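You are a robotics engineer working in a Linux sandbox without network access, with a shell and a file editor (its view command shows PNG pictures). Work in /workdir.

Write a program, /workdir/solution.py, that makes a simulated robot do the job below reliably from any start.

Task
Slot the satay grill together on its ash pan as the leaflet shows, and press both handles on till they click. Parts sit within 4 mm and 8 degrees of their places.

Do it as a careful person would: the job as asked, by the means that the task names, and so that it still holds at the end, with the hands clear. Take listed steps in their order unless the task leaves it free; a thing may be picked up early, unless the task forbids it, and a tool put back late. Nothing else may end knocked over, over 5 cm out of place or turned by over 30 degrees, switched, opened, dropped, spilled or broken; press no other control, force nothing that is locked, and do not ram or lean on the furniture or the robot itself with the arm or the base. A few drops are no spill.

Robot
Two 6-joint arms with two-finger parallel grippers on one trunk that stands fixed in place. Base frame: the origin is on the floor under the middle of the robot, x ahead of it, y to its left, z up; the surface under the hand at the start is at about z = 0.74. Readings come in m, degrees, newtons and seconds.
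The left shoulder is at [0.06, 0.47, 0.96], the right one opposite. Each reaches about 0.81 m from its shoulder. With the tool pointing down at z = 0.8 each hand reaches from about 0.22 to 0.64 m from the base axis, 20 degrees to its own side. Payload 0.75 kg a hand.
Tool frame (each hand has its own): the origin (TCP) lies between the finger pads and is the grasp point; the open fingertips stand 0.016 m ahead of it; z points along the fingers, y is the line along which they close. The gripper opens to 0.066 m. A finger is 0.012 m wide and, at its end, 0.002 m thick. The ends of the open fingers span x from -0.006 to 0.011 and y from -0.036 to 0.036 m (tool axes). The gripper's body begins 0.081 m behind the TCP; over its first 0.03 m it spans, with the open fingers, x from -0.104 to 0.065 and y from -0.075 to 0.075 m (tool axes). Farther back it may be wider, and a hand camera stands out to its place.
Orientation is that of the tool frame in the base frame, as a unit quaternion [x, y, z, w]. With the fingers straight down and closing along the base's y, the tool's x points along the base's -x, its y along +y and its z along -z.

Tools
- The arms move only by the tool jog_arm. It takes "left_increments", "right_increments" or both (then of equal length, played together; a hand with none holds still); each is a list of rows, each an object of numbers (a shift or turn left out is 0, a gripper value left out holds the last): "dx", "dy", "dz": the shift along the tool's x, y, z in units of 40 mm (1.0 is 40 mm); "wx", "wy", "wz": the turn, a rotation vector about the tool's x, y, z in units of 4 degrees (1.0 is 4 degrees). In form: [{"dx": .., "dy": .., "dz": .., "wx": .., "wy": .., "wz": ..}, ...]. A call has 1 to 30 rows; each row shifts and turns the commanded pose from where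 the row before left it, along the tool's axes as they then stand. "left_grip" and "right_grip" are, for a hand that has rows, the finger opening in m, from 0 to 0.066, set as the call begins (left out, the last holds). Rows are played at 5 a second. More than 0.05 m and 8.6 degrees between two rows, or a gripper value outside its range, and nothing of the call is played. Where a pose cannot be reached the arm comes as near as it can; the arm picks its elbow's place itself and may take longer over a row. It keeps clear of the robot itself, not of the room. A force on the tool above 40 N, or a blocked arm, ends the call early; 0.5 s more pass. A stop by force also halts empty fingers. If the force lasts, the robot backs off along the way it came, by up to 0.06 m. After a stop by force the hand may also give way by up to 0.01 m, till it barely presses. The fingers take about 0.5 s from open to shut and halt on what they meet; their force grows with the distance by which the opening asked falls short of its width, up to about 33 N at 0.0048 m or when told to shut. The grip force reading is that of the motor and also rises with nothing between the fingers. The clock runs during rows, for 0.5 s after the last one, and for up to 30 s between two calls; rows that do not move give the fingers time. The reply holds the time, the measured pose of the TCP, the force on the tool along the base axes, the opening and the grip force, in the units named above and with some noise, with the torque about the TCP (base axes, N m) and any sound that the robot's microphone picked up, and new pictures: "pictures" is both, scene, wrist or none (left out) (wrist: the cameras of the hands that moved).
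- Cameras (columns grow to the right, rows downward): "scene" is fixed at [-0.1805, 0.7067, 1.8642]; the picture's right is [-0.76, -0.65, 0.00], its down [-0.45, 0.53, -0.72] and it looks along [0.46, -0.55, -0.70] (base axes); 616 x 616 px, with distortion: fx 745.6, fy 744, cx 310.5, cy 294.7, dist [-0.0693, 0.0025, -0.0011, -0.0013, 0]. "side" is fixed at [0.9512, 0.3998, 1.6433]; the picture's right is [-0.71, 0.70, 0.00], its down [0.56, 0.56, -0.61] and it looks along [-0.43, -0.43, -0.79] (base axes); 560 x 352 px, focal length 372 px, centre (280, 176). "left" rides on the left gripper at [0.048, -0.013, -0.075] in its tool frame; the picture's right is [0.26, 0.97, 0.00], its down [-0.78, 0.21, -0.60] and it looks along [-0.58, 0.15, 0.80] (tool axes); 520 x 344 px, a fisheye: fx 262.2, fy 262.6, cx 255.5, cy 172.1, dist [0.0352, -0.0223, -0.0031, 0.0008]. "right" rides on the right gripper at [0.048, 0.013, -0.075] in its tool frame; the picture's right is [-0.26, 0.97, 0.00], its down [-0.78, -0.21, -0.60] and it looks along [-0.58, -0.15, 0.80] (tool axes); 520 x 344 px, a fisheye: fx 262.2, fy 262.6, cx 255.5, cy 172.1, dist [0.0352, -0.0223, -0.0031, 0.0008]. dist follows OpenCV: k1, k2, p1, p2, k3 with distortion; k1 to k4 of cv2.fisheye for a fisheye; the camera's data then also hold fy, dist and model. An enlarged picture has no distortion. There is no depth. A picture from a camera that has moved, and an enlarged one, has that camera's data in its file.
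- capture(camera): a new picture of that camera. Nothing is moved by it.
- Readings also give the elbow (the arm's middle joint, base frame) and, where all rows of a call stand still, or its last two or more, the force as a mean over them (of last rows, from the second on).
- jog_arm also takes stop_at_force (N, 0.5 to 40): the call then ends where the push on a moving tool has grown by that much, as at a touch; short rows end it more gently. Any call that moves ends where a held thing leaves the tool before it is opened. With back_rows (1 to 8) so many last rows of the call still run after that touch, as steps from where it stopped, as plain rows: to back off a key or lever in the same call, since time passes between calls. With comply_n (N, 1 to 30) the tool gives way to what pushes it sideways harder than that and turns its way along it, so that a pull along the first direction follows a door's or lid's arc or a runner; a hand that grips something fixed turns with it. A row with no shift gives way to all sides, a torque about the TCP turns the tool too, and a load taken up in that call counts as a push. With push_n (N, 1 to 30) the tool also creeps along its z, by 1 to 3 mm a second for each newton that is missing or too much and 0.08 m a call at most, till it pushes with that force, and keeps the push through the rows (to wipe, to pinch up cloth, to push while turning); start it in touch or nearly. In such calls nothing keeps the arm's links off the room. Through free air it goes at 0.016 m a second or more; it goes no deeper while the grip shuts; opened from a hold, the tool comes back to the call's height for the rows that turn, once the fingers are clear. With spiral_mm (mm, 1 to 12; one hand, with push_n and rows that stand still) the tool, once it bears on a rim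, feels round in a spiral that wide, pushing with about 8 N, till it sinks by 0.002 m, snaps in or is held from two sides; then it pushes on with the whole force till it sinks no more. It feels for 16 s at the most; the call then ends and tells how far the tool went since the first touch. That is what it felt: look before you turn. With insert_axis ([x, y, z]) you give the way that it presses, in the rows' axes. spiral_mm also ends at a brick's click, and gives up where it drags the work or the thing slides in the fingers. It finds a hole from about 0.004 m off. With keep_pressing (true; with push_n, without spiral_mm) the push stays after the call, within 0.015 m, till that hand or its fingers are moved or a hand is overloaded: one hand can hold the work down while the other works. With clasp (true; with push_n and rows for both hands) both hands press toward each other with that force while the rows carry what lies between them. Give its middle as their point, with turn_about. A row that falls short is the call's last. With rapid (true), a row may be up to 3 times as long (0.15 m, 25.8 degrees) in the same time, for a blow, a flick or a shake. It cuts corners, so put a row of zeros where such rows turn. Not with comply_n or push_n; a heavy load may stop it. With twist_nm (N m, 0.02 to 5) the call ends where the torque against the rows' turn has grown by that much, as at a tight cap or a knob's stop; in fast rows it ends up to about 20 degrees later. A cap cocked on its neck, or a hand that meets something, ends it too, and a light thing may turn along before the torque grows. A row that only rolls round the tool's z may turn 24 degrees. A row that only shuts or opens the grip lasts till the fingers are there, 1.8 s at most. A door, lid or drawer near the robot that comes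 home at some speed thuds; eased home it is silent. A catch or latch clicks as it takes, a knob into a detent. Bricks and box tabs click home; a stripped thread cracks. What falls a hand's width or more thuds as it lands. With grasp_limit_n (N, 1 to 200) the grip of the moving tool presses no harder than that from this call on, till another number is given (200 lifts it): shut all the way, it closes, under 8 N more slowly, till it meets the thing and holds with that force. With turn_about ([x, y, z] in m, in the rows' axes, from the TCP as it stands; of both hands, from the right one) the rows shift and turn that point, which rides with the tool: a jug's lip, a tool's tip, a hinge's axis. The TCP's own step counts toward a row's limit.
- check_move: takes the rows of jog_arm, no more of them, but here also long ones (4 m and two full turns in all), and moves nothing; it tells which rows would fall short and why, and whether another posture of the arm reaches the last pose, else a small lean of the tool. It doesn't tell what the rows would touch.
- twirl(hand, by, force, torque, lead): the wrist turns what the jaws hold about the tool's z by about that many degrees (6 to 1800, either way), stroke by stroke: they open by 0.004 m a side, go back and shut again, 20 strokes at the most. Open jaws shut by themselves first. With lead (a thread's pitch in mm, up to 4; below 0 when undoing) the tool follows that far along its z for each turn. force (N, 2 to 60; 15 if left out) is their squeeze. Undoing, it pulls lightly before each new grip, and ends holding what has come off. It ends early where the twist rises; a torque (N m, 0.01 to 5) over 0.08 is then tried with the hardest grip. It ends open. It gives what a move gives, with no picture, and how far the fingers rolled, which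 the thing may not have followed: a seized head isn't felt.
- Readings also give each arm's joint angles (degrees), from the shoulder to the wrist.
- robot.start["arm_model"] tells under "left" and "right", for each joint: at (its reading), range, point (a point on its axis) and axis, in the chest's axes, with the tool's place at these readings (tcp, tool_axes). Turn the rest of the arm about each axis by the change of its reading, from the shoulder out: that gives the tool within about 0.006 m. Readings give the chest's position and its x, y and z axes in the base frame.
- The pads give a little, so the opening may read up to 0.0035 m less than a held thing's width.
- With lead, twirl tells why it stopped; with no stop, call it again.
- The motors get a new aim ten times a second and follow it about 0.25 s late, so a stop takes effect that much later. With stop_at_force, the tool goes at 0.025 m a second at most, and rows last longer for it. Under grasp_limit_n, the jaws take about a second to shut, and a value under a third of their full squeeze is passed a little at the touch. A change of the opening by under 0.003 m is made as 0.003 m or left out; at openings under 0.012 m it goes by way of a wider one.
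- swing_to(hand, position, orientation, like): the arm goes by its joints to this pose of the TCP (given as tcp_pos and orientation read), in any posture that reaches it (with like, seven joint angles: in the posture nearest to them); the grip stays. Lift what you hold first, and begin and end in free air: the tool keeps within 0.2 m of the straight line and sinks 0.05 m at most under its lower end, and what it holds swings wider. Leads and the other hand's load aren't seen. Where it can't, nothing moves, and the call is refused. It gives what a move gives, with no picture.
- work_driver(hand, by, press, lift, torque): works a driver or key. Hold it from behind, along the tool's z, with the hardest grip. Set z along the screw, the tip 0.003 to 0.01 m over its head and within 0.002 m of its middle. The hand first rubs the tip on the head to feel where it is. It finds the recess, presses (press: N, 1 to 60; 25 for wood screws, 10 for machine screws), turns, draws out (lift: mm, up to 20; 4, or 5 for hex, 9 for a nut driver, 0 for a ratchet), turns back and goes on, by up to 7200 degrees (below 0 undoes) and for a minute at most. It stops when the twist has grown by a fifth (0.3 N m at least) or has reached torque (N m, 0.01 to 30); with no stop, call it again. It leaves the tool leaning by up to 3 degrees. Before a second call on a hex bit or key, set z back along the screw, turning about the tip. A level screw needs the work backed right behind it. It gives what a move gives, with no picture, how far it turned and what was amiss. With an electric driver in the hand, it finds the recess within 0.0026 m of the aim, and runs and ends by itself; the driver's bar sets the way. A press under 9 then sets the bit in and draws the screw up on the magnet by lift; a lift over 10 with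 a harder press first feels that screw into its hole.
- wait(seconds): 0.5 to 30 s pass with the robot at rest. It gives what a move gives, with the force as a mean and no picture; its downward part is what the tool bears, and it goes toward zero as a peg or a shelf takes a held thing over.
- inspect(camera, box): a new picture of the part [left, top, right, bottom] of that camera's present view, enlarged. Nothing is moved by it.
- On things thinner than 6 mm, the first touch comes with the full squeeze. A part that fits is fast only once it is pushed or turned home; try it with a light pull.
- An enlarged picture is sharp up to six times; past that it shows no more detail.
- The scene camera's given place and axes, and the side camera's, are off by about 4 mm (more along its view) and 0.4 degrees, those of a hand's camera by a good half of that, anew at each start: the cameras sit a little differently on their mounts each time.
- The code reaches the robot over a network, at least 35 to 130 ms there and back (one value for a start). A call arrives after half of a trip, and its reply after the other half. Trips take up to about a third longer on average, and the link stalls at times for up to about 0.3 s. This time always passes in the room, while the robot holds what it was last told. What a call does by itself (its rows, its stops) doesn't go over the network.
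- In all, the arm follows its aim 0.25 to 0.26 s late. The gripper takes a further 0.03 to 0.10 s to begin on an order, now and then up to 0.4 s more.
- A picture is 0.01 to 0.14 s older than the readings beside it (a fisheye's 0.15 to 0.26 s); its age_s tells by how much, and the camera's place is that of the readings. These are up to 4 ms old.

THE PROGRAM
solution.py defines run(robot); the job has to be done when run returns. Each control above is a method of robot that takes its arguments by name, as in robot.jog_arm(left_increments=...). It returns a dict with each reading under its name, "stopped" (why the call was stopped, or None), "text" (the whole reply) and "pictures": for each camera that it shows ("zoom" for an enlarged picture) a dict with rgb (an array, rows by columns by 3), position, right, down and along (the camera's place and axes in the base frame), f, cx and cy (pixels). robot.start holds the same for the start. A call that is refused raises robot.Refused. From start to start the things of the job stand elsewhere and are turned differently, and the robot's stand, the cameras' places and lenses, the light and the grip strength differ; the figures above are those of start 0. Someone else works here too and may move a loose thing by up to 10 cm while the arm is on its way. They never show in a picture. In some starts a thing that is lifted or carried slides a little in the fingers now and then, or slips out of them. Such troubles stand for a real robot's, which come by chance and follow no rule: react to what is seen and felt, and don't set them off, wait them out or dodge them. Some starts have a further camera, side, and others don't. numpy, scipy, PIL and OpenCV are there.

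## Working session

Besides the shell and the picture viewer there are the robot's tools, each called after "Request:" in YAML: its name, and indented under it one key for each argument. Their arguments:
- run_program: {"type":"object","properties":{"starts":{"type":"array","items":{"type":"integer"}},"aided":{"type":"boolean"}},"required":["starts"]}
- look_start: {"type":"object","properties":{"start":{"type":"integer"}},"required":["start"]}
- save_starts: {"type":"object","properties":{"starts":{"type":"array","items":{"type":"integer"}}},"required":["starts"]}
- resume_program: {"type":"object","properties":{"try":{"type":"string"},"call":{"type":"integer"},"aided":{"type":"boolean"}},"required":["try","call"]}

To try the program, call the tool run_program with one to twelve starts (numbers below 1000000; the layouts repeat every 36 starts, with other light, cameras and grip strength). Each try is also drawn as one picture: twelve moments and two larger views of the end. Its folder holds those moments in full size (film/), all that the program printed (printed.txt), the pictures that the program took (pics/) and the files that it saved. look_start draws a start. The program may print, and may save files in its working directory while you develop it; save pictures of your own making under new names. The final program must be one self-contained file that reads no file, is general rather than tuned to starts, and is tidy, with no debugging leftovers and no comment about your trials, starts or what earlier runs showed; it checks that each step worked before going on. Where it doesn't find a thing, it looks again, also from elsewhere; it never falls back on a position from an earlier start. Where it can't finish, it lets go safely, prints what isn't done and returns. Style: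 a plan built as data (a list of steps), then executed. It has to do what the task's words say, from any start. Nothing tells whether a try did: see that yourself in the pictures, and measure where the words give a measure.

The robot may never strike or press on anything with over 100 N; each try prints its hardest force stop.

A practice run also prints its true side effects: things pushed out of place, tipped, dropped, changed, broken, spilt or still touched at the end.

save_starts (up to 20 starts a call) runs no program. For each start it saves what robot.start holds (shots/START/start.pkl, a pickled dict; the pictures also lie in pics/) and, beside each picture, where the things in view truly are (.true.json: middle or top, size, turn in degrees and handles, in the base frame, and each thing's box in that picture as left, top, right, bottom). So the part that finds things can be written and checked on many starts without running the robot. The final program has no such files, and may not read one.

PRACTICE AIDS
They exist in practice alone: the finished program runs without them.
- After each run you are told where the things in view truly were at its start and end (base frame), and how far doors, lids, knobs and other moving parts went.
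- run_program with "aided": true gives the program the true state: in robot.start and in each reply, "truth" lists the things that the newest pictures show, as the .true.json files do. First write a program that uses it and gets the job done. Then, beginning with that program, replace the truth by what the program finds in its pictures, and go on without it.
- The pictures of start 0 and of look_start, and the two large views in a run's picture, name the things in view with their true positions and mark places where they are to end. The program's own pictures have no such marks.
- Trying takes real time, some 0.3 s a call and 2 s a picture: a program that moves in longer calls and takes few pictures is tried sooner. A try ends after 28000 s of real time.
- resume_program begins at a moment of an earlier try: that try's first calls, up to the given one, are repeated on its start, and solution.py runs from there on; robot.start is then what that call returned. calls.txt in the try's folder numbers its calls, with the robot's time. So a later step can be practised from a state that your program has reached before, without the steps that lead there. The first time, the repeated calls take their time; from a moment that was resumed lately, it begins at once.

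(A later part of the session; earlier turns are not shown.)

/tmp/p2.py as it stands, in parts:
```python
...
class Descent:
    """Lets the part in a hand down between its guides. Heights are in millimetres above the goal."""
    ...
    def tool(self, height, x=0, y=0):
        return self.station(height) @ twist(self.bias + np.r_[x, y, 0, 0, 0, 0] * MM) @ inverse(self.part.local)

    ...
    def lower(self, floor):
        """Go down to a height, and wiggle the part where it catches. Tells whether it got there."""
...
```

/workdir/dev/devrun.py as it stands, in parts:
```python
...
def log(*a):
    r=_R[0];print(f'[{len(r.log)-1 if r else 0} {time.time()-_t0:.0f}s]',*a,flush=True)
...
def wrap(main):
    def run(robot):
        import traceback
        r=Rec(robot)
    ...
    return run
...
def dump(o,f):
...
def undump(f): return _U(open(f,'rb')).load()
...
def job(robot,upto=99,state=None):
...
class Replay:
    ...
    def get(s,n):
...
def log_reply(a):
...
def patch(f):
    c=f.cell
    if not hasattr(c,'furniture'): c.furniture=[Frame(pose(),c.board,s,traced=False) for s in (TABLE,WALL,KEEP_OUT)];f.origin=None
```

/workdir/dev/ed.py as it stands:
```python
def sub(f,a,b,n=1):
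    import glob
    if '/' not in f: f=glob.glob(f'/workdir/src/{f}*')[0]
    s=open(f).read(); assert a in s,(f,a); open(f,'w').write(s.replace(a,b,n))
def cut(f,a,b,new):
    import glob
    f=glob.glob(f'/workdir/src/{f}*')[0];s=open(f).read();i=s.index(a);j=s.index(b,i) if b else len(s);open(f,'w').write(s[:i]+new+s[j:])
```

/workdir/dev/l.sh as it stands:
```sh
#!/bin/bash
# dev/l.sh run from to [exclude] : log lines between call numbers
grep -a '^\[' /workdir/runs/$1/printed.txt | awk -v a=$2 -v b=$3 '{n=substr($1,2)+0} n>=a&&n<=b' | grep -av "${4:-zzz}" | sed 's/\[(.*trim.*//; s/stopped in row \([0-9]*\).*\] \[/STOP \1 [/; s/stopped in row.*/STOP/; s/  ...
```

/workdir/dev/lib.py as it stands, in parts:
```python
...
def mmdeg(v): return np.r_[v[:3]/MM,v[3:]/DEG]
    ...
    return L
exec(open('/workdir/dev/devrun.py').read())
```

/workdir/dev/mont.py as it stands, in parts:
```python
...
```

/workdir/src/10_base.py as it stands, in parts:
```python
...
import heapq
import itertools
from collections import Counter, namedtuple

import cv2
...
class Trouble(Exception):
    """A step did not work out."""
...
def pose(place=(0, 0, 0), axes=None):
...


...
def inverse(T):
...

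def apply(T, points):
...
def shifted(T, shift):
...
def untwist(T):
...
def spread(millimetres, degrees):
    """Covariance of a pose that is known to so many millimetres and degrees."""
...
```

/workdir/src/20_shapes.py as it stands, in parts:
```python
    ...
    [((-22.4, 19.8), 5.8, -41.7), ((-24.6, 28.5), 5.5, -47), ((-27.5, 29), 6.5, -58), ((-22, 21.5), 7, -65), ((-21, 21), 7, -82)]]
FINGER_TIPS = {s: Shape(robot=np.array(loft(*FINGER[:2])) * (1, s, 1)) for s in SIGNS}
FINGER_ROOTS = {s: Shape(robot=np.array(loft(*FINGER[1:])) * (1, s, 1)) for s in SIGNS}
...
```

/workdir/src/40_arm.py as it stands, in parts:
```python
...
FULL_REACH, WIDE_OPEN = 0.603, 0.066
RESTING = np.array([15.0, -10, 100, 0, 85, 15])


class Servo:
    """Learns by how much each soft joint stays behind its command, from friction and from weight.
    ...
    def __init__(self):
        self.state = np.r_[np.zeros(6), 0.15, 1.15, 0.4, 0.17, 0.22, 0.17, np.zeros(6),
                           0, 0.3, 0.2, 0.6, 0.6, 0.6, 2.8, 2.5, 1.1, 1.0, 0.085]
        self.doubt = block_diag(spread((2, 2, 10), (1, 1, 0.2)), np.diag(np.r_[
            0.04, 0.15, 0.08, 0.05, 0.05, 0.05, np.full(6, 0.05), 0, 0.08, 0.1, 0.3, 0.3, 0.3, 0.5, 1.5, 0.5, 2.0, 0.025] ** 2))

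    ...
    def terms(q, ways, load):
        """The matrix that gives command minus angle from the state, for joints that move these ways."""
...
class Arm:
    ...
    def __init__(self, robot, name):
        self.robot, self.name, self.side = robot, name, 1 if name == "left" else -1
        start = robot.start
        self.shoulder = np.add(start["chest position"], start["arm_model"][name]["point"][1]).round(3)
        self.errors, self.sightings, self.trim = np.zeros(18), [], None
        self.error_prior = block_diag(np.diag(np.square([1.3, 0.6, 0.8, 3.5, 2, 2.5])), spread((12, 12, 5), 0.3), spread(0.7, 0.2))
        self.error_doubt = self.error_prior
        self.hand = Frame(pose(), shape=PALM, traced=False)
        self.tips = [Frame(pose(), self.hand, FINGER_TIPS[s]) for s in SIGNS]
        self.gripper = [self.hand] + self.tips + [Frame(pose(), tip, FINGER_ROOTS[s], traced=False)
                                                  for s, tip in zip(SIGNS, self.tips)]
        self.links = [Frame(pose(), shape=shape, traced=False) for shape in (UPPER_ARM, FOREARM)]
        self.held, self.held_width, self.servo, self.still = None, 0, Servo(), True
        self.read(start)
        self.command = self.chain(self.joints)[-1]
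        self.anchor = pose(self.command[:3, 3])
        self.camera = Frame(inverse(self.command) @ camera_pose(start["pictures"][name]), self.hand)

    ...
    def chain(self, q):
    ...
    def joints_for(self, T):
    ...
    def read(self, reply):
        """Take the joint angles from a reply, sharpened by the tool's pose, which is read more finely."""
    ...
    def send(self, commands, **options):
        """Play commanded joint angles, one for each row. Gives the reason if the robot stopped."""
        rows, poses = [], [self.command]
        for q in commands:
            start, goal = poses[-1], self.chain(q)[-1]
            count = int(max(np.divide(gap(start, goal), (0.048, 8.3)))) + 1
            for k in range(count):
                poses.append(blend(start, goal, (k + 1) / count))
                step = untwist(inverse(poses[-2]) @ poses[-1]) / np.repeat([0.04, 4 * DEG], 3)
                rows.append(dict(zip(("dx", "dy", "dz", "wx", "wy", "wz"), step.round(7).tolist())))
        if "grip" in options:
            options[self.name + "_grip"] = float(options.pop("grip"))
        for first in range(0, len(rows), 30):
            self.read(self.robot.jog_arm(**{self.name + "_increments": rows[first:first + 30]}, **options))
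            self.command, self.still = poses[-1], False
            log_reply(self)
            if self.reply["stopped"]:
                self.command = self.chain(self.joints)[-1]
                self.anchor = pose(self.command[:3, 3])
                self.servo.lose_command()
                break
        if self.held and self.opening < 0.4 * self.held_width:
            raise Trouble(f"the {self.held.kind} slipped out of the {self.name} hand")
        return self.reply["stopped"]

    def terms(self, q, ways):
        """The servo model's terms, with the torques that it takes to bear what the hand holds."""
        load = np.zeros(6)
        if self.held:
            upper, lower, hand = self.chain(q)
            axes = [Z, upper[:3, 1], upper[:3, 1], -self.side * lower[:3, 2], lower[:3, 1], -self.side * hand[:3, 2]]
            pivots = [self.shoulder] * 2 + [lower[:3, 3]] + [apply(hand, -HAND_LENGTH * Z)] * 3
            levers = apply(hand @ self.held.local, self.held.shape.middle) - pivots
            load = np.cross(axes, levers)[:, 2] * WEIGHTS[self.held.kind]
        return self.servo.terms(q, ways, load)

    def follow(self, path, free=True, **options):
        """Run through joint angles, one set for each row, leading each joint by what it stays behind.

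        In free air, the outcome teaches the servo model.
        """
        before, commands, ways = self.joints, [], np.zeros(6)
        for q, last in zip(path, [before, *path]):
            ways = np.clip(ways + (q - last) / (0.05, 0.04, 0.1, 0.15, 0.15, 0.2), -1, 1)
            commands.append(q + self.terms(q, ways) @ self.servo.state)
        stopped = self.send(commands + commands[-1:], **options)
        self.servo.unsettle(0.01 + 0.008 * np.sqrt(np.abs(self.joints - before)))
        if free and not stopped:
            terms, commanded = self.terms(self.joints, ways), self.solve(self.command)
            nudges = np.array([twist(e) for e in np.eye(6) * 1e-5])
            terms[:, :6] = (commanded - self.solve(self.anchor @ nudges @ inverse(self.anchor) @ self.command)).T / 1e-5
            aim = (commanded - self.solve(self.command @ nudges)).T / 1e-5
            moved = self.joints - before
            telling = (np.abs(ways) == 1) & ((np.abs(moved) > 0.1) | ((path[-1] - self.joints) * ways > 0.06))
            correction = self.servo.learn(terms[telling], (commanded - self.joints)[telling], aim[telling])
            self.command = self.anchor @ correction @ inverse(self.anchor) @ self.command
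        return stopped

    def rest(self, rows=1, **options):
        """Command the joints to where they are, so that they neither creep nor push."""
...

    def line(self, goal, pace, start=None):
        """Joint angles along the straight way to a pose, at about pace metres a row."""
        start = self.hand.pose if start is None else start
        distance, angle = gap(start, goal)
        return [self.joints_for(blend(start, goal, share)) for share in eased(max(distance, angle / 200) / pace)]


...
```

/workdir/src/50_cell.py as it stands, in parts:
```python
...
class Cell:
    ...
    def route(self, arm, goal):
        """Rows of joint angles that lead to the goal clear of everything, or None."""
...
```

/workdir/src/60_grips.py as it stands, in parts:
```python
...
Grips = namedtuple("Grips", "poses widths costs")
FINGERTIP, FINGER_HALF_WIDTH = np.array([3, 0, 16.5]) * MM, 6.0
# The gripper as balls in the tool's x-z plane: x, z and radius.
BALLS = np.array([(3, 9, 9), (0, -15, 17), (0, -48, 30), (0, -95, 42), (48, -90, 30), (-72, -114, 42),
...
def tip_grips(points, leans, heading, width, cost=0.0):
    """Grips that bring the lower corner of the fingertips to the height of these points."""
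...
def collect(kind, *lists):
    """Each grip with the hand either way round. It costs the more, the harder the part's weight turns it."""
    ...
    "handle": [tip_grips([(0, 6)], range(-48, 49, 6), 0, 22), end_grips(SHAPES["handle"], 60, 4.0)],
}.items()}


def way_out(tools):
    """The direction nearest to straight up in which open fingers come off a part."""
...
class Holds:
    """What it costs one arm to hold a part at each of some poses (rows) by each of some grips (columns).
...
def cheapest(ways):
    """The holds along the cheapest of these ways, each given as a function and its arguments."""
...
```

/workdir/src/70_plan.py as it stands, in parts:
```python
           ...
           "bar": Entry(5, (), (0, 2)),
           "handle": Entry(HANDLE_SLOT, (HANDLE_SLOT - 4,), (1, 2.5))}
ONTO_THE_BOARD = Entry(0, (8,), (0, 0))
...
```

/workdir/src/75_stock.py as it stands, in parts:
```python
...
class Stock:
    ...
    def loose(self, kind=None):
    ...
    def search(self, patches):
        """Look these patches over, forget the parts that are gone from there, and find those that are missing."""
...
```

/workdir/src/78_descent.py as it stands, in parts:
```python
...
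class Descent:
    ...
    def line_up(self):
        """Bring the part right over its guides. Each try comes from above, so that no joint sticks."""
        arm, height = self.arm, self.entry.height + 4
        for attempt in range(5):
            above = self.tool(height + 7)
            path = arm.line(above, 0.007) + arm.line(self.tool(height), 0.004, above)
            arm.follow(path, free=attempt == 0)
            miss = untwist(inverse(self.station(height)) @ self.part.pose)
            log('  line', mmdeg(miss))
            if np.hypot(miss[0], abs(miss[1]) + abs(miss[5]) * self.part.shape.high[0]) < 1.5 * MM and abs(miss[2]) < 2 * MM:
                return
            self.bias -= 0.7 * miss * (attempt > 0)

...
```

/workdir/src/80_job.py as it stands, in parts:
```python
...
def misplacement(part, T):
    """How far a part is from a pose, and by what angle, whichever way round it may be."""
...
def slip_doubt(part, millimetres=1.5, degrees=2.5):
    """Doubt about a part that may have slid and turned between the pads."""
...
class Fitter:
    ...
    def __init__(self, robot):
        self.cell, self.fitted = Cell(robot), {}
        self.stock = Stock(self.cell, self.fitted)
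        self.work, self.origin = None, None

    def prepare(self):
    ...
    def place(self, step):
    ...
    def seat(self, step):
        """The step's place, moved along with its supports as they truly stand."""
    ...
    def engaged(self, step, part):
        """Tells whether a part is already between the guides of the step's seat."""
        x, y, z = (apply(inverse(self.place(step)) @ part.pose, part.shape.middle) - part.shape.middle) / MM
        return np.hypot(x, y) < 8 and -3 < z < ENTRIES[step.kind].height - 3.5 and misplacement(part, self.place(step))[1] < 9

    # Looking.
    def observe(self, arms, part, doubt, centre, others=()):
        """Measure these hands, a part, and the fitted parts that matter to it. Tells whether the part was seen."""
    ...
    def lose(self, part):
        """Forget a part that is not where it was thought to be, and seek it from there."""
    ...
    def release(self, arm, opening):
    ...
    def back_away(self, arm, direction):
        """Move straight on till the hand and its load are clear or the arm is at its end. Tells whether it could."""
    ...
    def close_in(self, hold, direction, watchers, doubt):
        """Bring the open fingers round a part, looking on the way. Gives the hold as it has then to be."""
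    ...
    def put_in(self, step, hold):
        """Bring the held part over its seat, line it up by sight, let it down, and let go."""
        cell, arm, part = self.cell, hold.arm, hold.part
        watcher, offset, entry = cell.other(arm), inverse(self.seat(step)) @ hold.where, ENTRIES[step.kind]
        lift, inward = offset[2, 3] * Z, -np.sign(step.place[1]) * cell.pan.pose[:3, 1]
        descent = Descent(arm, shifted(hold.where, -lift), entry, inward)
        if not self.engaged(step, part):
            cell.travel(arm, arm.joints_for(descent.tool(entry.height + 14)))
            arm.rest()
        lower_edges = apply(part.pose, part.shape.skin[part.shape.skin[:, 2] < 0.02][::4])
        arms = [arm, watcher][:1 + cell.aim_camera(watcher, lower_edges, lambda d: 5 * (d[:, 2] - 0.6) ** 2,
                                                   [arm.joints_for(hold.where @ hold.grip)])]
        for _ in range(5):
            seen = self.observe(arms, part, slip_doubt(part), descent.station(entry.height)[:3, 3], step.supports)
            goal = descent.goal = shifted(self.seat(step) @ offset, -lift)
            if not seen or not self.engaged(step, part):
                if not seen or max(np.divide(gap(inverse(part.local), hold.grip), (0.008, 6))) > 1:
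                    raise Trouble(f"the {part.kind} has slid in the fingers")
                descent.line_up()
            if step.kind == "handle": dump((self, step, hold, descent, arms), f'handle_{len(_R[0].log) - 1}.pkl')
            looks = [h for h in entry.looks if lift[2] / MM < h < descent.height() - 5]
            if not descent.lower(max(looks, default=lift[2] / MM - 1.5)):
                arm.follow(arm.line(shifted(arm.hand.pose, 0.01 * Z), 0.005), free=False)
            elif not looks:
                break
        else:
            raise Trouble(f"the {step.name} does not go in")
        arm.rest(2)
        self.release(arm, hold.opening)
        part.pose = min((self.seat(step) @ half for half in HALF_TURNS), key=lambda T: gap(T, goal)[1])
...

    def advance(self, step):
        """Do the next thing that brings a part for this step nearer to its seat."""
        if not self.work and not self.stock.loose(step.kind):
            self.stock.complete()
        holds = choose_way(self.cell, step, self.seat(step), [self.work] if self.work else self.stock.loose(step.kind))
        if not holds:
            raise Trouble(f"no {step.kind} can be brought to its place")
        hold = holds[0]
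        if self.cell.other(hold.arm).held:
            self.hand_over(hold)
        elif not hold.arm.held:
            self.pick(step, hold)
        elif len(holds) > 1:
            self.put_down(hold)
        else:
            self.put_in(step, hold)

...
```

View /workdir/runs/011_start0/film.png

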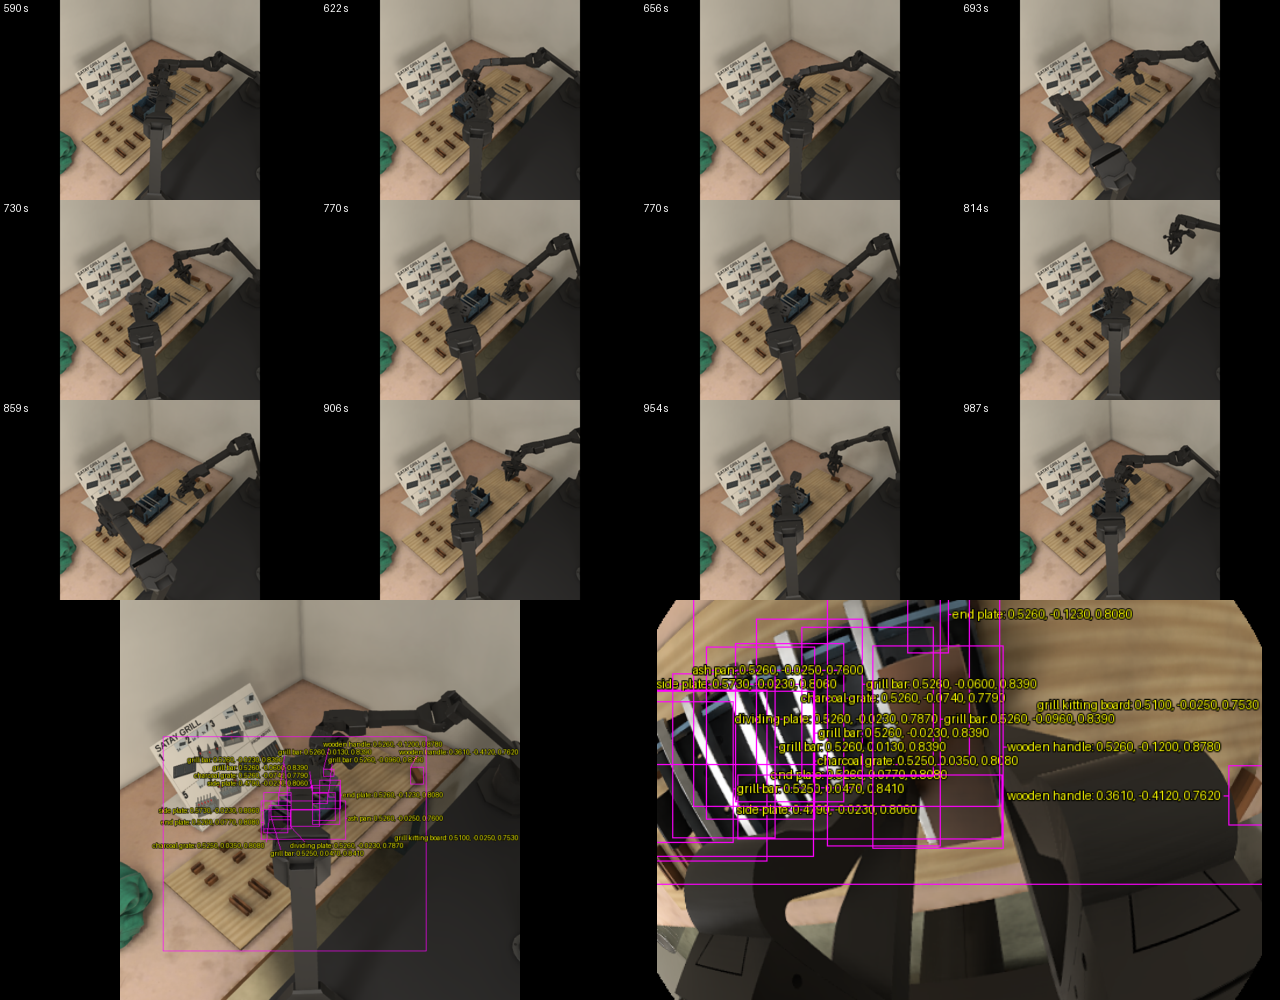

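```bash
cd /workdir
cat > dev/e6.py <<'E'
import sys;sys.path.insert(0,'/workdir/dev')
from lib import *
def setup(robot,file):
    f,step,hold,d,arms=undump(file);robot.log+=[robot.log[0]]*int(file.split('_')[-1][:-4]);return f,step,hold,d,arms
def show(f,step,d,arms,see=True):
    a=d.arm
    if see:
        a.still=True;f.observe(arms,d.part,slip_doubt(d.part),d.part.pose[:3,3],step.supports)
        log('TRUE',[(t['name'][:6],t['centre'],t['tilt']) for t in _R[0].log[-1][2].get('truth',[]) if 'handle' in t['name'] or 'end plate' in t['name']])
    log('AT',mmdeg(untwist(inverse(f.seat(step))@d.part.pose)),a.reply[a.name+'_force'])
def B(robot):
    f,step,hold,d,arms=setup(robot,'/workdir/runs/011_start0/handle_592.pkl');a=d.arm
    a.follow(a.line(d.tool(15),0.003),free=False);show(f,step,d,arms)
    for n in (10,30):
        a.read(robot.jog_arm(right_increments=[{}]*3,push_n=n,spiral_mm=4,insert_axis=(-a.hand.pose[2,:3]).tolist()));log_reply(a);log(a.reply['t']);show(f,step,d,arms)
E
cat > solution.py <<'E'
import sys;sys.path.insert(0,'/workdir/dev')
from e6 import *
run=wrap(B)
E
```

```text
(no output)
```

Request:
resume_program:
  try: "011_start0"
  call: 592
  aided: true

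```text
start 0: the program ran to its end; ended at 989 s after 5 calls; force stops 0; side effects: satay handle0 is still touched; picture: runs/012_start0/film.png
truly, at the start (base frame, m): end plate middle [0.44, 0.18, 0.802], turned -90.0 degrees; end plate middle [0.44, 0.32, 0.802], turned -90.0 degrees; dividing plate middle [0.44, 0.25, 0.781], turned -90.0 degrees; side plate middle [0.622, 0.265, 0.784], turned -90.0 degrees; side plate middle [0.562, 0.265, 0.784], turned -90.0 degrees; charcoal grate middle [0.598, -0.24, 0.773], turned -90.0 degrees; charcoal grate middle [0.684, -0.38, 0.769], turned -121.0 degrees; grill bar middle [0.444, -0.193, 0.754], turned -90.0 degrees; grill bar middle [0.444, -0.231, 0.754], turned -90.0 degrees; grill bar middle [0.339, -0.202, 0.746], turned -5.0 degrees; grill bar middle [0.444, -0.307, 0.754], turned -90.0 degrees; grill bar middle [0.444, -0.345, 0.754], turned -90.0 degrees; wooden handle middle [0.479, -0.429, 0.762], turned 98.0 degrees; wooden handle middle [0.361, -0.412, 0.762], turned -125.0 degrees; ash pan middle [0.525, -0.025, 0.76], turned -90.0 degrees; grill kitting board middle [0.51, -0.025, 0.753], turned -90.0 degrees
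truly, at the end (base frame, m): end plate middle [0.526, -0.123, 0.808], turned 90.0 degrees; end plate middle [0.526, 0.077, 0.808], turned 90.0 degrees; dividing plate middle [0.526, -0.023, 0.787], turned 90.0 degrees; side plate middle [0.479, -0.023, 0.806], turned -90.0 degrees; side plate middle [0.573, -0.023, 0.806], turned -90.0 degrees; charcoal grate middle [0.526, -0.074, 0.779], turned -90.0 degrees; charcoal grate middle [0.525, 0.035, 0.808], turned -90.0 degrees; grill bar middle [0.526, -0.059, 0.839], turned -90.0 degrees; grill bar middle [0.525, 0.047, 0.841], turned 90.0 degrees; grill bar middle [0.526, -0.095, 0.839], turned 156.0 degrees; grill bar middle [0.526, -0.023, 0.839], turned 90.0 degrees; grill bar middle [0.526, 0.013, 0.839], turned 90.0 degrees; wooden handle middle [0.526, -0.12, 0.874], turned -90.0 degrees; wooden handle middle [0.361, -0.412, 0.762], turned -125.0 degrees; ash pan middle [0.526, -0.025, 0.76], turned -90.0 degrees; grill kitting board middle [0.51, -0.025, 0.753], turned -90.0 degrees
```

```bash
cd /workdir; grep -a . runs/012_start0/printed.txt | sed 's/\[(.*trim.*//' | tr -s ' ' | cut -c1-700
```

```text
[597 141s] see handle 49 0.92 [ 0.11 0.08 3.63 0.21 0.05 -0. ] 
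Traceback (most recent call last):
 File "<string>", line 24, in run
 File "/workdir/dev/e6.py", line 13, in B
 a.follow(a.line(d.tool(15),0.003),free=False);show(f,step,d,arms)
 ~~~~^^^^^^^^^^^^^^^
 File "/workdir/dev/e6.py", line 9, in show
 log('TRUE',[(t['name'][:6],t['centre'],t['tilt']) for t in _R[0].log[-1][2].get('truth',[]) if 'handle' in t['name'] or 'end plate' in t['name']])
 ^^
NameError: name '_R' is not defined
```

```bash
cd /workdir; python3 - <<'E'
import sys;sys.path.insert(0,'/workdir/dev')
from ed import sub,cut
sub('/workdir/dev/e6.py','from lib import *','from lib import *\nfrom lib import _R')
sub('/workdir/dev/e6.py',"    a.follow(a.line(d.tool(15),0.003),free=False);show","    show(f,step,d,arms);d.goal=f.seat(step)@inverse(f.seat(step))@d.goal;a.follow(a.line(d.tool(16),0.003),free=False);show")
E
```

```text
(no output)
```

Request:
resume_program:
  try: "011_start0"
  call: 592
  aided: true

```text
start 0: the program ran to its end; ended at 1008 s after 19 calls; force stops 0; side effects: satay handle0 is still touched; picture: runs/013_start0/film.png
truly, at the start (base frame, m): end plate middle [0.44, 0.18, 0.802], turned -90.0 degrees; end plate middle [0.44, 0.32, 0.802], turned -90.0 degrees; dividing plate middle [0.44, 0.25, 0.781], turned -90.0 degrees; side plate middle [0.622, 0.265, 0.784], turned -90.0 degrees; side plate middle [0.562, 0.265, 0.784], turned -90.0 degrees; charcoal grate middle [0.598, -0.24, 0.773], turned -90.0 degrees; charcoal grate middle [0.684, -0.38, 0.769], turned -121.0 degrees; grill bar middle [0.444, -0.193, 0.754], turned -90.0 degrees; grill bar middle [0.444, -0.231, 0.754], turned -90.0 degrees; grill bar middle [0.339, -0.202, 0.746], turned -5.0 degrees; grill bar middle [0.444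, -0.307, 0.754], turned -90.0 degrees; grill bar middle [0.444, -0.345, 0.754], turned -90.0 degrees; wooden handle middle [0.479, -0.429, 0.762], turned 98.0 degrees; wooden handle middle [0.361, -0.412, 0.762], turned -125.0 degrees; ash pan middle [0.525, -0.025, 0.76], turned -90.0 degrees; grill kitting board middle [0.51, -0.025, 0.753], turned -90.0 degrees
truly, at the end (base frame, m): end plate middle [0.526, -0.122, 0.808], turned 90.0 degrees; end plate middle [0.526, 0.078, 0.808], turned 90.0 degrees; dividing plate middle [0.526, -0.023, 0.787], turned 90.0 degrees; side plate middle [0.479, -0.023, 0.806], turned -90.0 degrees; side plate middle [0.573, -0.023, 0.806], turned -90.0 degrees; charcoal grate middle [0.527, -0.074, 0.779], turned -90.0 degrees; charcoal grate middle [0.525, 0.035, 0.808], turned -90.0 degrees; grill bar middle [0.526, -0.059, 0.839], turned -90.0 degrees; grill bar middle [0.525, 0.047, 0.841], turned 90.0 degrees; grill bar middle [0.526, -0.095, 0.839], turned -118.0 degrees; grill bar middle [0.526, -0.023, 0.839], turned 90.0 degrees; grill bar middle [0.526, 0.013, 0.839], turned 90.0 degrees; wooden handle middle [0.526, -0.12, 0.856], turned -91.0 degrees; wooden handle middle [0.362, -0.412, 0.762], turned -125.0 degrees; ash pan middle [0.526, -0.025, 0.76], turned -90.0 degrees; grill kitting board middle [0.511, -0.025, 0.753], turned -90.0 degrees
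```

```bash
cd /workdir; grep -a . runs/013_start0/printed.txt | sed 's/\[(.*trim.*//' | tr -s ' ' | cut -c1-700
```

```text
[596 7s] see handle 49 0.93 [0.11 0.21 3.58 0.57 0.02 0.07] 
[596 7s] TRUE [('end pl', [0.526, -0.123, 0.808], 2), ('end pl', [0.526, 0.077, 0.808], 2), ('wooden', [0.526, -0.12, 0.88], 2), ('wooden', [0.361, -0.412, 0.762], 0)]
[596 7s] AT [ 0.28 0.17 24.53 0.6 0.09 -0.08] [3.8, 2.3, 3.7]
[601 15s] see handle 51 0.88 [-0.01 0.06 0.03 0.15 -0.01 -0.07] 
[601 15s] TRUE [('end pl', [0.526, -0.123, 0.808], 2), ('end pl', [0.526, 0.077, 0.808], 2), ('wooden', [0.526, -0.121, 0.873], 3), ('wooden', [0.361, -0.412, 0.762], 0)]
[601 15s] AT [ 0.55 -0.45 17.09 0.2 0.5 -0.19] [-10.3, -9.6, 0.3]
[602 31s] REPLY ['the right tool went since the first touch: [0.0003, -0.0006, -0.0121]', 'stopped in row 3 (right hand): it sank and bears again, or is held from two sides; the commanded pose is now the measured one'] [-12.0, -10.3, -0.8]
[602 31s] 994.5
[606 37s] see handle 44 0.9 [-1.53 -0.1 0.56 -0.09 6.04 0.27] 
[606 37s] TRUE [('end pl', [0.526, -0.122, 0.808], 2), ('end pl', [0.526, 0.078, 0.808], 2), ('wooden', [0.527, -0.12, 0.858], 7), ('wooden', [0.361, -0.412, 0.762], 0)]
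[606 37s] AT [-0.41 0.85 2.17 -0.15 6.13 0.12] [-12.0, -10.3, -0.8]
[607 89s] REPLY ['the right tool went since the first touch: [-0.0016, -0.0004, -0.0021]', 'heard: snap', 'stopped in row 3 (right hand): it sank and bears again, or is held from two sides; the commanded pose is now the measured one'] [-4.2, -3.7, 2.3]
[607 89s] 1007.0
[611 95s] see handle 46 0.88 [ 0.39 0.01 0.74 -0.03 -3.41 -0. ] 
[611 96s] TRUE [('end pl', [0.526, -0.122, 0.808], 3), ('end pl', [0.526, 0.078, 0.808], 2), ('wooden', [0.526, -0.12, 0.856], 3), ('wooden', [0.362, -0.412, 0.762], 0)]
[611 96s] AT [ 0.03 0.38 0.12 0.57 0.5 -1. ] [-4.2, -3.7, 2.3]
```

```bash
cd /workdir
cat >> dev/e6.py <<'E'
def A(robot):
    f,step,hold,d,arms=setup(robot,'/workdir/runs/011_start0/handle_592.pkl');a=d.arm
    show(f,step,d,arms);d.entry=d.entry._replace(checks=(12,));d.bias[1]+=1.5*MM
    log(d.lower(5));show(f,step,d,arms);d.bias[1]-=1.5*MM
    for n in (0,8,16,24,32):
        W=WEIGHTS['handle'];q=a.joints_for(d.tool(0));ways=np.clip((q-a.joints_for(d.tool(5)))/.1,-1,1);cmds=[]
        for p in np.r_[np.linspace(0,n,6),n,n]:
            WEIGHTS['handle']=W-p;cmds.append(q+a.terms(q,ways)@a.servo.state)
        WEIGHTS['handle']=W;a.send(cmds);r=a.reply;show(f,step,d,arms,False);a.rest(2);show(f,step,d,arms)
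        if 'snap' in r['text']: break
    log(a.servo.state[18:24],[k for k in r if k not in robot.start])
E
sed -i 's/wrap(B)/wrap(A)/' solution.py
```

```text
(no output)
```

Request:
resume_program:
  try: "011_start0"
  call: 592
  aided: true

```text
start 0: the program ran to its end; ended at 1026 s after 41 calls; force stops 0; side effects: satay handle0 is still touched; picture: runs/014_start0/film.png
truly, at the start (base frame, m): end plate middle [0.44, 0.18, 0.802], turned -90.0 degrees; end plate middle [0.44, 0.32, 0.802], turned -90.0 degrees; dividing plate middle [0.44, 0.25, 0.781], turned -90.0 degrees; side plate middle [0.622, 0.265, 0.784], turned -90.0 degrees; side plate middle [0.562, 0.265, 0.784], turned -90.0 degrees; charcoal grate middle [0.598, -0.24, 0.773], turned -90.0 degrees; charcoal grate middle [0.684, -0.38, 0.769], turned -121.0 degrees; grill bar middle [0.444, -0.193, 0.754], turned -90.0 degrees; grill bar middle [0.444, -0.231, 0.754], turned -90.0 degrees; grill bar middle [0.339, -0.202, 0.746], turned -5.0 degrees; grill bar middle [0.444, -0.307, 0.754], turned -90.0 degrees; grill bar middle [0.444, -0.345, 0.754], turned -90.0 degrees; wooden handle middle [0.479, -0.429, 0.762], turned 98.0 degrees; wooden handle middle [0.361, -0.412, 0.762], turned -125.0 degrees; ash pan middle [0.525, -0.025, 0.76], turned -90.0 degrees; grill kitting board middle [0.51, -0.025, 0.753], turned -90.0 degrees
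truly, at the end (base frame, m): end plate middle [0.526, -0.123, 0.808], turned 90.0 degrees; end plate middle [0.526, 0.077, 0.808], turned 90.0 degrees; dividing plate middle [0.526, -0.023, 0.787], turned 90.0 degrees; side plate middle [0.479, -0.024, 0.806], turned -90.0 degrees; side plate middle [0.574, -0.023, 0.806], turned -90.0 degrees; charcoal grate middle [0.527, -0.074, 0.779], turned -90.0 degrees; charcoal grate middle [0.525, 0.034, 0.808], turned -90.0 degrees; grill bar middle [0.526, -0.059, 0.839], turned -90.0 degrees; grill bar middle [0.525, 0.047, 0.841], turned 90.0 degrees; grill bar middle [0.527, -0.095, 0.839], turned 99.0 degrees; grill bar middle [0.526, -0.023, 0.839], turned 90.0 degrees; grill bar middle [0.526, 0.013, 0.839], turned 90.0 degrees; wooden handle middle [0.519, -0.116, 0.874], turned -90.0 degrees; wooden handle middle [0.362, -0.412, 0.762], turned -125.0 degrees; ash pan middle [0.526, -0.025, 0.76], turned -90.0 degrees; grill kitting board middle [0.511, -0.025, 0.753], turned -90.0 degrees
```

```bash
cd /workdir; grep -a . runs/014_start0/printed.txt | sed 's/\[(.*trim.*//; s/TRUE.*808\], .), (.wooden/TRUE/; s/), (.wooden.*//' | tr -s ' ' | cut -c1-300
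```

```text
[596 6s] see handle 49 0.93 [0.1 0.21 3.58 0.58 0.02 0.07] 
[596 7s] TRUE', [0.526, -0.12, 0.88], 2
[596 7s] AT [ 0.28 0.17 24.53 0.61 0.09 -0.08] [3.8, 2.3, 3.7]
[597 11s] down 12 [ 0.75 1.09 14.8 0.22 -0.2 0.01] [-4.1, -4.2, 4.7]
[598 30s] down 12 [-0.09 1.64 14.91 0.29 -0.19 0.1 ] [-15.5, -13.9, 0.1]
[599 53s] down 12 [ 0.37 1.49 14.94 0.39 -0.28 -0.02] [-15.7, -13.9, 1.9]
[599 53s] False
[603 58s] see handle 51 0.83 [-0.07 -0.01 0.12 0.09 0.57 -0.19] 
[603 58s] TRUE', [0.527, -0.119, 0.872], 3
[603 58s] AT [ 0.73 2.54 16.03 0.33 0.53 -0.35] [-15.7, -13.9, 1.9]
[604 67s] AT [ 1.56 3.85 15.29 0.57 -0.54 -0.17] [6.3, 8.2, 18.3]
[609 75s] see handle 52 0.85 [-0.29 -0.13 0.21 -0.24 1.26 -0.07] 
[609 76s] TRUE', [0.527, -0.118, 0.872], 3
[609 76s] AT [ 0.64 2.85 16.26 0.31 0.59 -0.38] [2.0, 1.1, -1.0]
[610 83s] AT [ 1.31 3.22 15.4 0.8 -0.98 -0.27] [-14.0, -12.1, 15.7]
[615 90s] see handle 49 0.88 [-0.45 -0.01 0.23 -0.4 1.51 0.03] 
[615 90s] TRUE', [0.526, -0.118, 0.872], 3
[615 90s] AT [-0.08 2.42 16.29 0.15 0.72 -0.3 ] [-1.5, -1.3, -1.5]
[616 96s] AT [ 1.45 3.48 15.05 0.77 -0.94 -0.31] [1.0, 2.8, 27.2]
[621 104s] see handle 49 0.89 [-0.55 -0.04 0.97 -0.27 1.43 -0.02] 
[621 104s] TRUE', [0.527, -0.118, 0.872], 2
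[621 104s] AT [ 0.31 2.69 16.18 0.58 0.42 -0.25] [-1.6, -1.8, -1.6]
[622 112s] AT [ -4.52 0.14 -22.19 -1. 2.01 -0.32] [1.6, 0.0, 16.2]
[627 119s] see handle 30 0.2 [ 7.88 -0.74 3.12 2.04 -6.05 -0.17] 
[627 119s] TRUE', [0.524, -0.121, 0.872], 1
[627 119s] AT [ 3.28 -0.43 -19.81 0.55 -3.99 -0.67] [-3.8, -4.5, -2.2]
[628 128s] AT [ -7.23 0.22 -31.19 -1.62 3.31 -0.43] [-5.7, -6.4, 20.6]
[633 133s] see handle 24 0.21 [-2.47 -0.22 -9.04 0.83 -0.97 -0.93] 
[633 134s] TRUE', [0.519, -0.116, 0.874], 10
[633 134s] AT [-12.69 -0.51 -37.2 -0.79 2.31 -1.65] [-12.4, -11.4, -2.6]
[633 134s] [0. 0.31 0.05 1.25 0.36 0.6 ] ['left_mean force', 'right_mean force']
```

```bash
cd /workdir
cat > /tmp/p3.py <<'E'
import sys;sys.path.insert(0,'/workdir/dev')
from ed import sub,cut
sub('70','Entry(HANDLE_SLOT, (HANDLE_SLOT - 4,), (1, 2.5))','Entry(HANDLE_SLOT, (11,), (0.8, 6), (5,))')
sub('40','''RESTING = np.array([15.0, -10, 100, 0, 85, 15])
''','''RESTING = np.array([15.0, -10, 100, 0, 85, 15])
GIVE = np.array([0, 0.3, 0.2, 0.6, 0.6, 0.6])  # degrees for each newton metre
''')
sub('40','''np.zeros(6),
                           0, 0.3, 0.2, 0.6, 0.6, 0.6, 2.8, 2.5, 1.1, 1.0, 0.085]''','''np.zeros(6), GIVE, 2.8, 2.5, 1.1, 1.0, 0.085]''')
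sub('40','''        self.held, self.held_width, self.servo, self.still = None, 0, Servo(), True
''','''        self.held, self.held_width, self.servo, self.still, self.heard_click = None, 0, Servo(), True, False
''')
sub('40','''            log_reply(self)
''','''            self.heard_click |= bool(re.search("heard:.*(snap|click)", self.reply["text"]))
            log_reply(self)
''')
sub('10','import itertools\n','import itertools\nimport re\n')
cut('40','    def terms(self, q, ways):','    def follow(','''    def bearing(self, q, point):
        """The torques on the joints with which they bear one newton that hangs from a point of the tool."""
        upper, lower, hand = self.chain(q)
        axes = [Z, upper[:3, 1], upper[:3, 1], -self.side * lower[:3, 2], lower[:3, 1], -self.side * hand[:3, 2]]
        pivots = [self.shoulder] * 2 + [lower[:3, 3]] + [apply(hand, -HAND_LENGTH * Z)] * 3
        return np.cross(axes, apply(hand, point) - pivots)[:, 2]

    def terms(self, q, ways):
        """The servo model's terms, with the load that the hand holds."""
        part = self.held
        load = self.bearing(q, apply(part.local, part.shape.middle)) * WEIGHTS[part.kind] if part else np.zeros(6)
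        return self.servo.terms(q, ways, load)

''')
sub('40','''    def follow(self, path, free=True, **options):''','''    def follow(self, path, free=True, **options):''')
sub('40','''    def line(self, goal''','''    def bear_down(self, T, forces):
        """Press straight down with the fingertips at T, with one of these forces in each row."""
        q = self.joints_for(T)
        ways = np.clip((q - self.joints_for(shifted(T, 3 * MM * Z))) / 0.1, -1, 1)
        return self.send(q + self.terms(q, ways) @ self.servo.state - np.outer(forces, GIVE * self.bearing(q, FINGERTIP)))

    def line(self, goal''')
sub('60','''FINGERTIP, FINGER_HALF_WIDTH = np.array([3, 0, 16.5]) * MM, 6.0
''','')
sub('20','''FINGER_TIPS = {''','''FINGERTIP, FINGER_HALF_WIDTH = np.array([3, 0, 16.5]) * MM, 6.0
FINGER_TIPS = {''')
sub('60','''}.items()}
''','''}.items()}
PRESSES = collect("handle", tip_grips([(0, SHAPES["handle"].high[2] / MM)], range(-48, 49, 6), 0, 0))
''')
sub('78','''        arm, height = self.arm, self.entry.height + 4''','''        arm, height = self.arm, self.entry.height + 5''')
sub('78','''abs(miss[2]) < 2 * MM''','''abs(miss[2]) < 3.5 * MM''')
sub('78','''            self.bias -= 0.7 * miss * (attempt > 0)''','''            self.bias -= miss * (0.7, 0.7, 0.4, 0.5, 0.5, 0.7) * (attempt > 0)''')
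sub('80','''        self.work, self.origin = None, None
''','''        self.work, self.origin, self.clicked = None, None, set()
''')
sub('/workdir/dev/devrun.py','''    c=f.cell
    if not''','''    c=f.cell;f.__dict__.setdefault('clicked',set())
    for a in c.arms: a.__dict__.setdefault('heard_click',False)
    if not''')
sub('80','''        return np.hypot(x, y) < 8 and -3 < z < ENTRIES[step.kind].height - 3.5 and misplacement(part, self.place(step))[1] < 9
''','''        near = np.hypot(x, y) < 8 and -3 < z < ENTRIES[step.kind].height - 3.5
        return part in self.clicked or near and misplacement(part, self.place(step))[1] < 9
''')
sub('80','''            goal = descent.goal = shifted(self.seat(step) @ offset, -lift)
            if not seen or not self.engaged(step, part):
''','''            engaged = seen and self.engaged(step, part)
            descent.goal = shifted((self.place(step) if engaged else self.seat(step)) @ offset, -lift)
            if not engaged:
''')
sub('80','''        descent = Descent(arm, shifted(hold.where, -lift), entry, inward)
''','''        descent, arm.heard_click = Descent(arm, shifted(hold.where, -lift), entry, inward), False
''')
cut('80','''            if not descent.lower(max(looks''','    def advance','''            arrived = descent.lower(max(looks, default=lift[2] / MM - 1.5))
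            if arrived and not looks or arm.heard_click:
                break
            if not arrived:
                arm.follow(arm.line(shifted(arm.hand.pose, 0.01 * Z), 0.005), free=False)
        else:
            raise Trouble(f"the {step.name} does not go in")
        arm.rest(2)
        self.release(arm, hold.opening)
        part.pose = min((self.place(step) @ half for half in HALF_TURNS), key=lambda T: gap(T, descent.goal)[1])
        self.back_away(arm, way_out(arm.hand.pose))
        self.verify(step, part, arms)

    def press(self, step, handle):
        """Press on a handle's top with the shut fingertips, harder and harder, till it clicks."""
        tables = [Holds(self.cell, arm, handle, PRESSES, [handle.pose], 0, 0.045) for arm in self.cell.arms]
        holds = cheapest([(directly, table, table) for table in tables])
        if not holds:
            raise Trouble(f"no hand reaches the top of the {step.name}")
        hold = self.close_in(holds[0]._replace(opening=0), Z, [], spread(1.5, 1.5))
        if hold is None:
            raise Trouble(f"the {step.name} is not seen on its tab")
        arm = hold.arm
        arm.heard_click = False
        for force in range(8, 37, 4):
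            stopped = arm.bear_down(hold.where @ hold.grip, [force - 2, force, force])
            sunk = apply(inverse(hold.where) @ arm.hand.pose, FINGERTIP) - apply(hold.grip, FINGERTIP)
            log('  press', force, sunk / MM, arm.reply[arm.name + '_force'])
            if stopped or arm.heard_click or np.abs(sunk).max() > 8 * MM:
                break
        arm.rest(2)
        self.back_away(arm, Z)
        arm.rest(2, grip=WIDE_OPEN)
        self.verify(step, handle, [arm])

    def verify(self, step, part, arms):
        """See whether a part that the first of these hands has just left sits in its place."""
        if arms[0].heard_click and step.kind == "handle":
            self.clicked.add(part)
        if not self.observe(arms, part, spread(1.5, 1.5), apply(part.pose, part.shape.middle), step.supports):
            return self.lose(part)
        distance, angle = misplacement(part, self.place(step))
        log('PLACED', step.name, '%.1f mm %.1f deg' % (distance / MM, angle), mmdeg(untwist(inverse(self.cell.pan.pose) @ part.pose))[:3])
        if distance < 2.5 * MM and angle < 4 and (part in self.clicked or step.kind != "handle"):
            self.fitted[step.name], self.work = part, None

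''')
sub('80','''        if not self.work and not self.stock.loose(step.kind):''','''        if self.work in self.stock.loose("handle") and self.work not in self.clicked and self.engaged(step, self.work):
            return self.press(step, self.work)
        if not self.work and not self.stock.loose(step.kind):''')
sub('80','''            if step.kind == "handle": dump((self, step, hold, descent, arms), f'handle_{len(_R[0].log) - 1}.pkl')
''','')
E
python3 /tmp/p3.py; cat > solution.py <<'E'
import sys;sys.path.insert(0,'/workdir/dev')
import lib
from lib import *
del PLAN[6:12]
_l=Descent.line_up
def line_up(s):
    _l(s);s.bias[1]+=1.5*MM
Descent.line_up=line_up
run=wrap(lambda robot: job(robot,14,'/workdir/runs/009_start0/state_356.pkl'))
E
python3 -c "import solution"
```

```text
(no output)
```

Request:
resume_program:
  try: "009_start0"
  call: 356
  aided: true

```text
start 0: the program ran to its end; ended at 767 s after 129 calls; force stops 0; side effects: none; picture: runs/015_start0/film.png
truly, at the start (base frame, m): end plate middle [0.44, 0.18, 0.802], turned -90.0 degrees; end plate middle [0.44, 0.32, 0.802], turned -90.0 degrees; dividing plate middle [0.44, 0.25, 0.781], turned -90.0 degrees; side plate middle [0.622, 0.265, 0.784], turned -90.0 degrees; side plate middle [0.562, 0.265, 0.784], turned -90.0 degrees; charcoal grate middle [0.598, -0.24, 0.773], turned -90.0 degrees; charcoal grate middle [0.684, -0.38, 0.769], turned -121.0 degrees; grill bar middle [0.444, -0.193, 0.754], turned -90.0 degrees; grill bar middle [0.444, -0.231, 0.754], turned -90.0 degrees; grill bar middle [0.339, -0.202, 0.746], turned -5.0 degrees; grill bar middle [0.444, -0.307, 0.754], turned -90.0 degrees; grill bar middle [0.444, -0.345, 0.754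], turned -90.0 degrees; wooden handle middle [0.479, -0.429, 0.762], turned 98.0 degrees; wooden handle middle [0.361, -0.412, 0.762], turned -125.0 degrees; ash pan middle [0.525, -0.025, 0.76], turned -90.0 degrees; grill kitting board middle [0.51, -0.025, 0.753], turned -90.0 degrees
truly, at the end (base frame, m): end plate middle [0.525, -0.125, 0.808], turned 90.0 degrees; end plate middle [0.526, 0.076, 0.808], turned 90.0 degrees; dividing plate middle [0.525, -0.025, 0.787], turned 90.0 degrees; side plate middle [0.478, -0.025, 0.806], turned -90.0 degrees; side plate middle [0.572, -0.025, 0.806], turned -90.0 degrees; charcoal grate middle [0.526, -0.074, 0.779], turned -90.0 degrees; charcoal grate middle [0.684, -0.38, 0.769], turned -121.0 degrees; grill bar middle [0.444, -0.193, 0.754], turned -90.0 degrees; grill bar middle [0.444, -0.231, 0.754], turned -90.0 degrees; grill bar middle [0.342, -0.202, 0.744], turned -6.0 degrees; grill bar middle [0.444, -0.307, 0.754], turned -90.0 degrees; grill bar middle [0.444, -0.345, 0.754], turned -90.0 degrees; wooden handle middle [0.525, -0.125, 0.856], turned -91.0 degrees; wooden handle middle [0.526, 0.076, 0.856], turned 90.0 degrees
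```

```bash
cd /workdir; dev/l.sh 015_start0 356 920 'travel\|aim\|glide' 130; grep -a . runs/015_start0/printed.txt | tail -4 | cut -c1-200
```

```text
[356] STEP right handle t 567.1
[356] way directly 0.4 r#0 c0.2 lean6 at(-2,23) w22/50 s442 n5 | r#0 c0.2 lean6 at(-2,23) w22/50 s564 n5
[361] see handle 49 0.96 [ 0.06 0.3 -0.06 -0.02 0.02 0.09] 
[365] grasp right handle 21.1 [-2.34 -1.11 -0.58 -0.01 -0.38 0.16]
[366] way directly 0.2 r#0 c0.2 lean6 at(1,23) w22/50 s565 n1
[375] see handle 41 0.93 [0.32 0.29 0.1 0.31 0.15 0.29] 
[376] line [-0.97 0.29 -0.65 -0.05 0.24 -0.16]
[377] down 11 [-0.68 0.96 9.25 -0.19 0.46 -0.13] [0.6, 0.9, 4.5]
[378] down 5 [-0.58 1.5 7.21 -0.31 0.12 -0.06] [9.3, 7.0, -1.5]
[379] down 5 [-0.75 0.73 2.32 -0.31 0.36 -0.18] [-14.5, -14.0, -1.6]
[384] see handle 39 0.97 [ 0.03 -0.03 0.17 0.06 0.17 0. ] 
[385] down -2 [ 0.13 1.19 0.89 0.09 -0.12 -0.23] [17.4, 14.7, -0.4]
[393] see handle 48 0.91 [-0.11 0.14 1.06 0.43 0.06 -1.05] 
[393] PLACED right handle 1.1 mm 1.1 deg [ -0.12 -99.89 95.05]
[398] see handle 27 0.86 [ 0.08 0.36 0.16 0.43 0.03 -0.11] 
[402] REPLY ['heard: snap'] [11.8, 9.2, 16.4]
[402] press 8 [ 0.03 -0.16 -2.93] [11.8, 9.2, 16.4]
[408] see handle 27 0.84 [-0.16 -0.3 -1.18 0.32 0.26 0.12] 
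[408] PLACED right handle 0.4 mm 1.6 deg [ -0.01 -100.17 94.03]
[408] STEP left handle t 618.3
[408] way by_the_board 3.6 r#0 c0.2 lean6 at(-2,23) w22/50 s319 n10 | r#87 c0.2 lean6 at(-2,23) w22/50 s547 n99 | l#87 c0.4 lean24
[414] see handle 48 0.99 [-0.03 0.21 0.06 -0.06 0.13 0.08] 
[419] grasp right handle 20.9 [-0.59 -0.41 -0.94 -0.08 -0. 0.32]
[420] way by_the_board 3.4 r#87 c0.2 lean6 at(-1,22) w22/50 s548 n9 | l#87 c0.4 lean24 at(-7,24) w22/50 s541 n28 | l#0 c0.3 lean24
[427] see handle 34 0.95 [ 0.62 0.16 0.31 0.5 -0.32 -0.16] 
[428] down 8 [-0.13 -1.78 5.16 -0.24 -0.07 -0.14] [-5.2, -9.4, 3.6]
[429] down -2 [ 0.27 -0.42 0.39 -0.37 0.07 -0.08] [-9.6, -14.1, 5.8]
[431] way directly 0.7 l#0 c0.4 lean24 at(-7,24) w22/50 s541 n3 | l#0 c0.3 lean24 at(-7,24) w22/50 s561 n3
[437] see handle 25 0.92 [ 0.75 -0.78 -0.09 0.03 -0.06 -0.73] 
[441] grasp left handle 21.1 [ 0. 0.04 0.18 0.16 -0.15 0.01]
[442] way directly 0.3 l#0 c0.3 lean24 at(-7,24) w22/50 s562 n1
[450] see handle 49 0.92 [ 0.46 0.05 -0.13 -0.16 -0.1 0.13] 
[451] line [-0.29 0.92 -0.77 0.22 0.13 0.26]
[452] down 11 [-0.24 1.17 9.67 -0.19 0.06 0.16] [-0.2, 0.2, 4.0]
[453] down 5 [-0.08 2.47 5.18 -0.16 -0.13 0.28] [2.9, -1.2, 4.8]
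[458] see handle 46 0.94 [ 0.3 0.2 -0.38 0.08 -0.04 0.01] 
[459] down -2 [ 0.39 2.64 1.31 -0.25 -0.29 0.12] [-10.9, 11.1, 3.8]
[467] see handle 58 0.92 [ 0.3 1.42 1.2 -0.3 -0.05 0.15] 
[467] PLACED left handle 1.7 mm 0.3 deg [ 0.18 101.12 95.2 ]
[473] see handle 37 0.9 [ 0.01 -0.04 -0.04 -0.34 -0.08 0. ] 
[477] REPLY ['heard: snap'] [3.5, -4.1, 14.6]
[477] press 8 [ 0.54 0.96 -1.72] [3.5, -4.1, 14.6]
[483] see handle 36 0.94 [ 0.12 -0.04 -1.11 0.04 0.41 -0.17] 
[483] PLACED left handle 1.1 mm 0.7 deg [ 0.23 100.96 94.05]
[483 198s]   see handle 36 0.94 [ 0.12 -0.04 -1.11  0.04  0.41 -0.17] [(182, 0.85), (80, 0.86), (275, 0.84)] trim [ 0.01 -0.25 -0.2 ]
[483 199s] PLACED left handle 1.1 mm 0.7 deg [  0.23 100.96  94.05]
[484 201s] travel left 13 err [-0.01  0.05  0.11 -0.18 -0.73 -0.09]
[485 203s] travel right 11 err [ 0.22 -0.08 -0.02  0.03  0.3   0.46]
```

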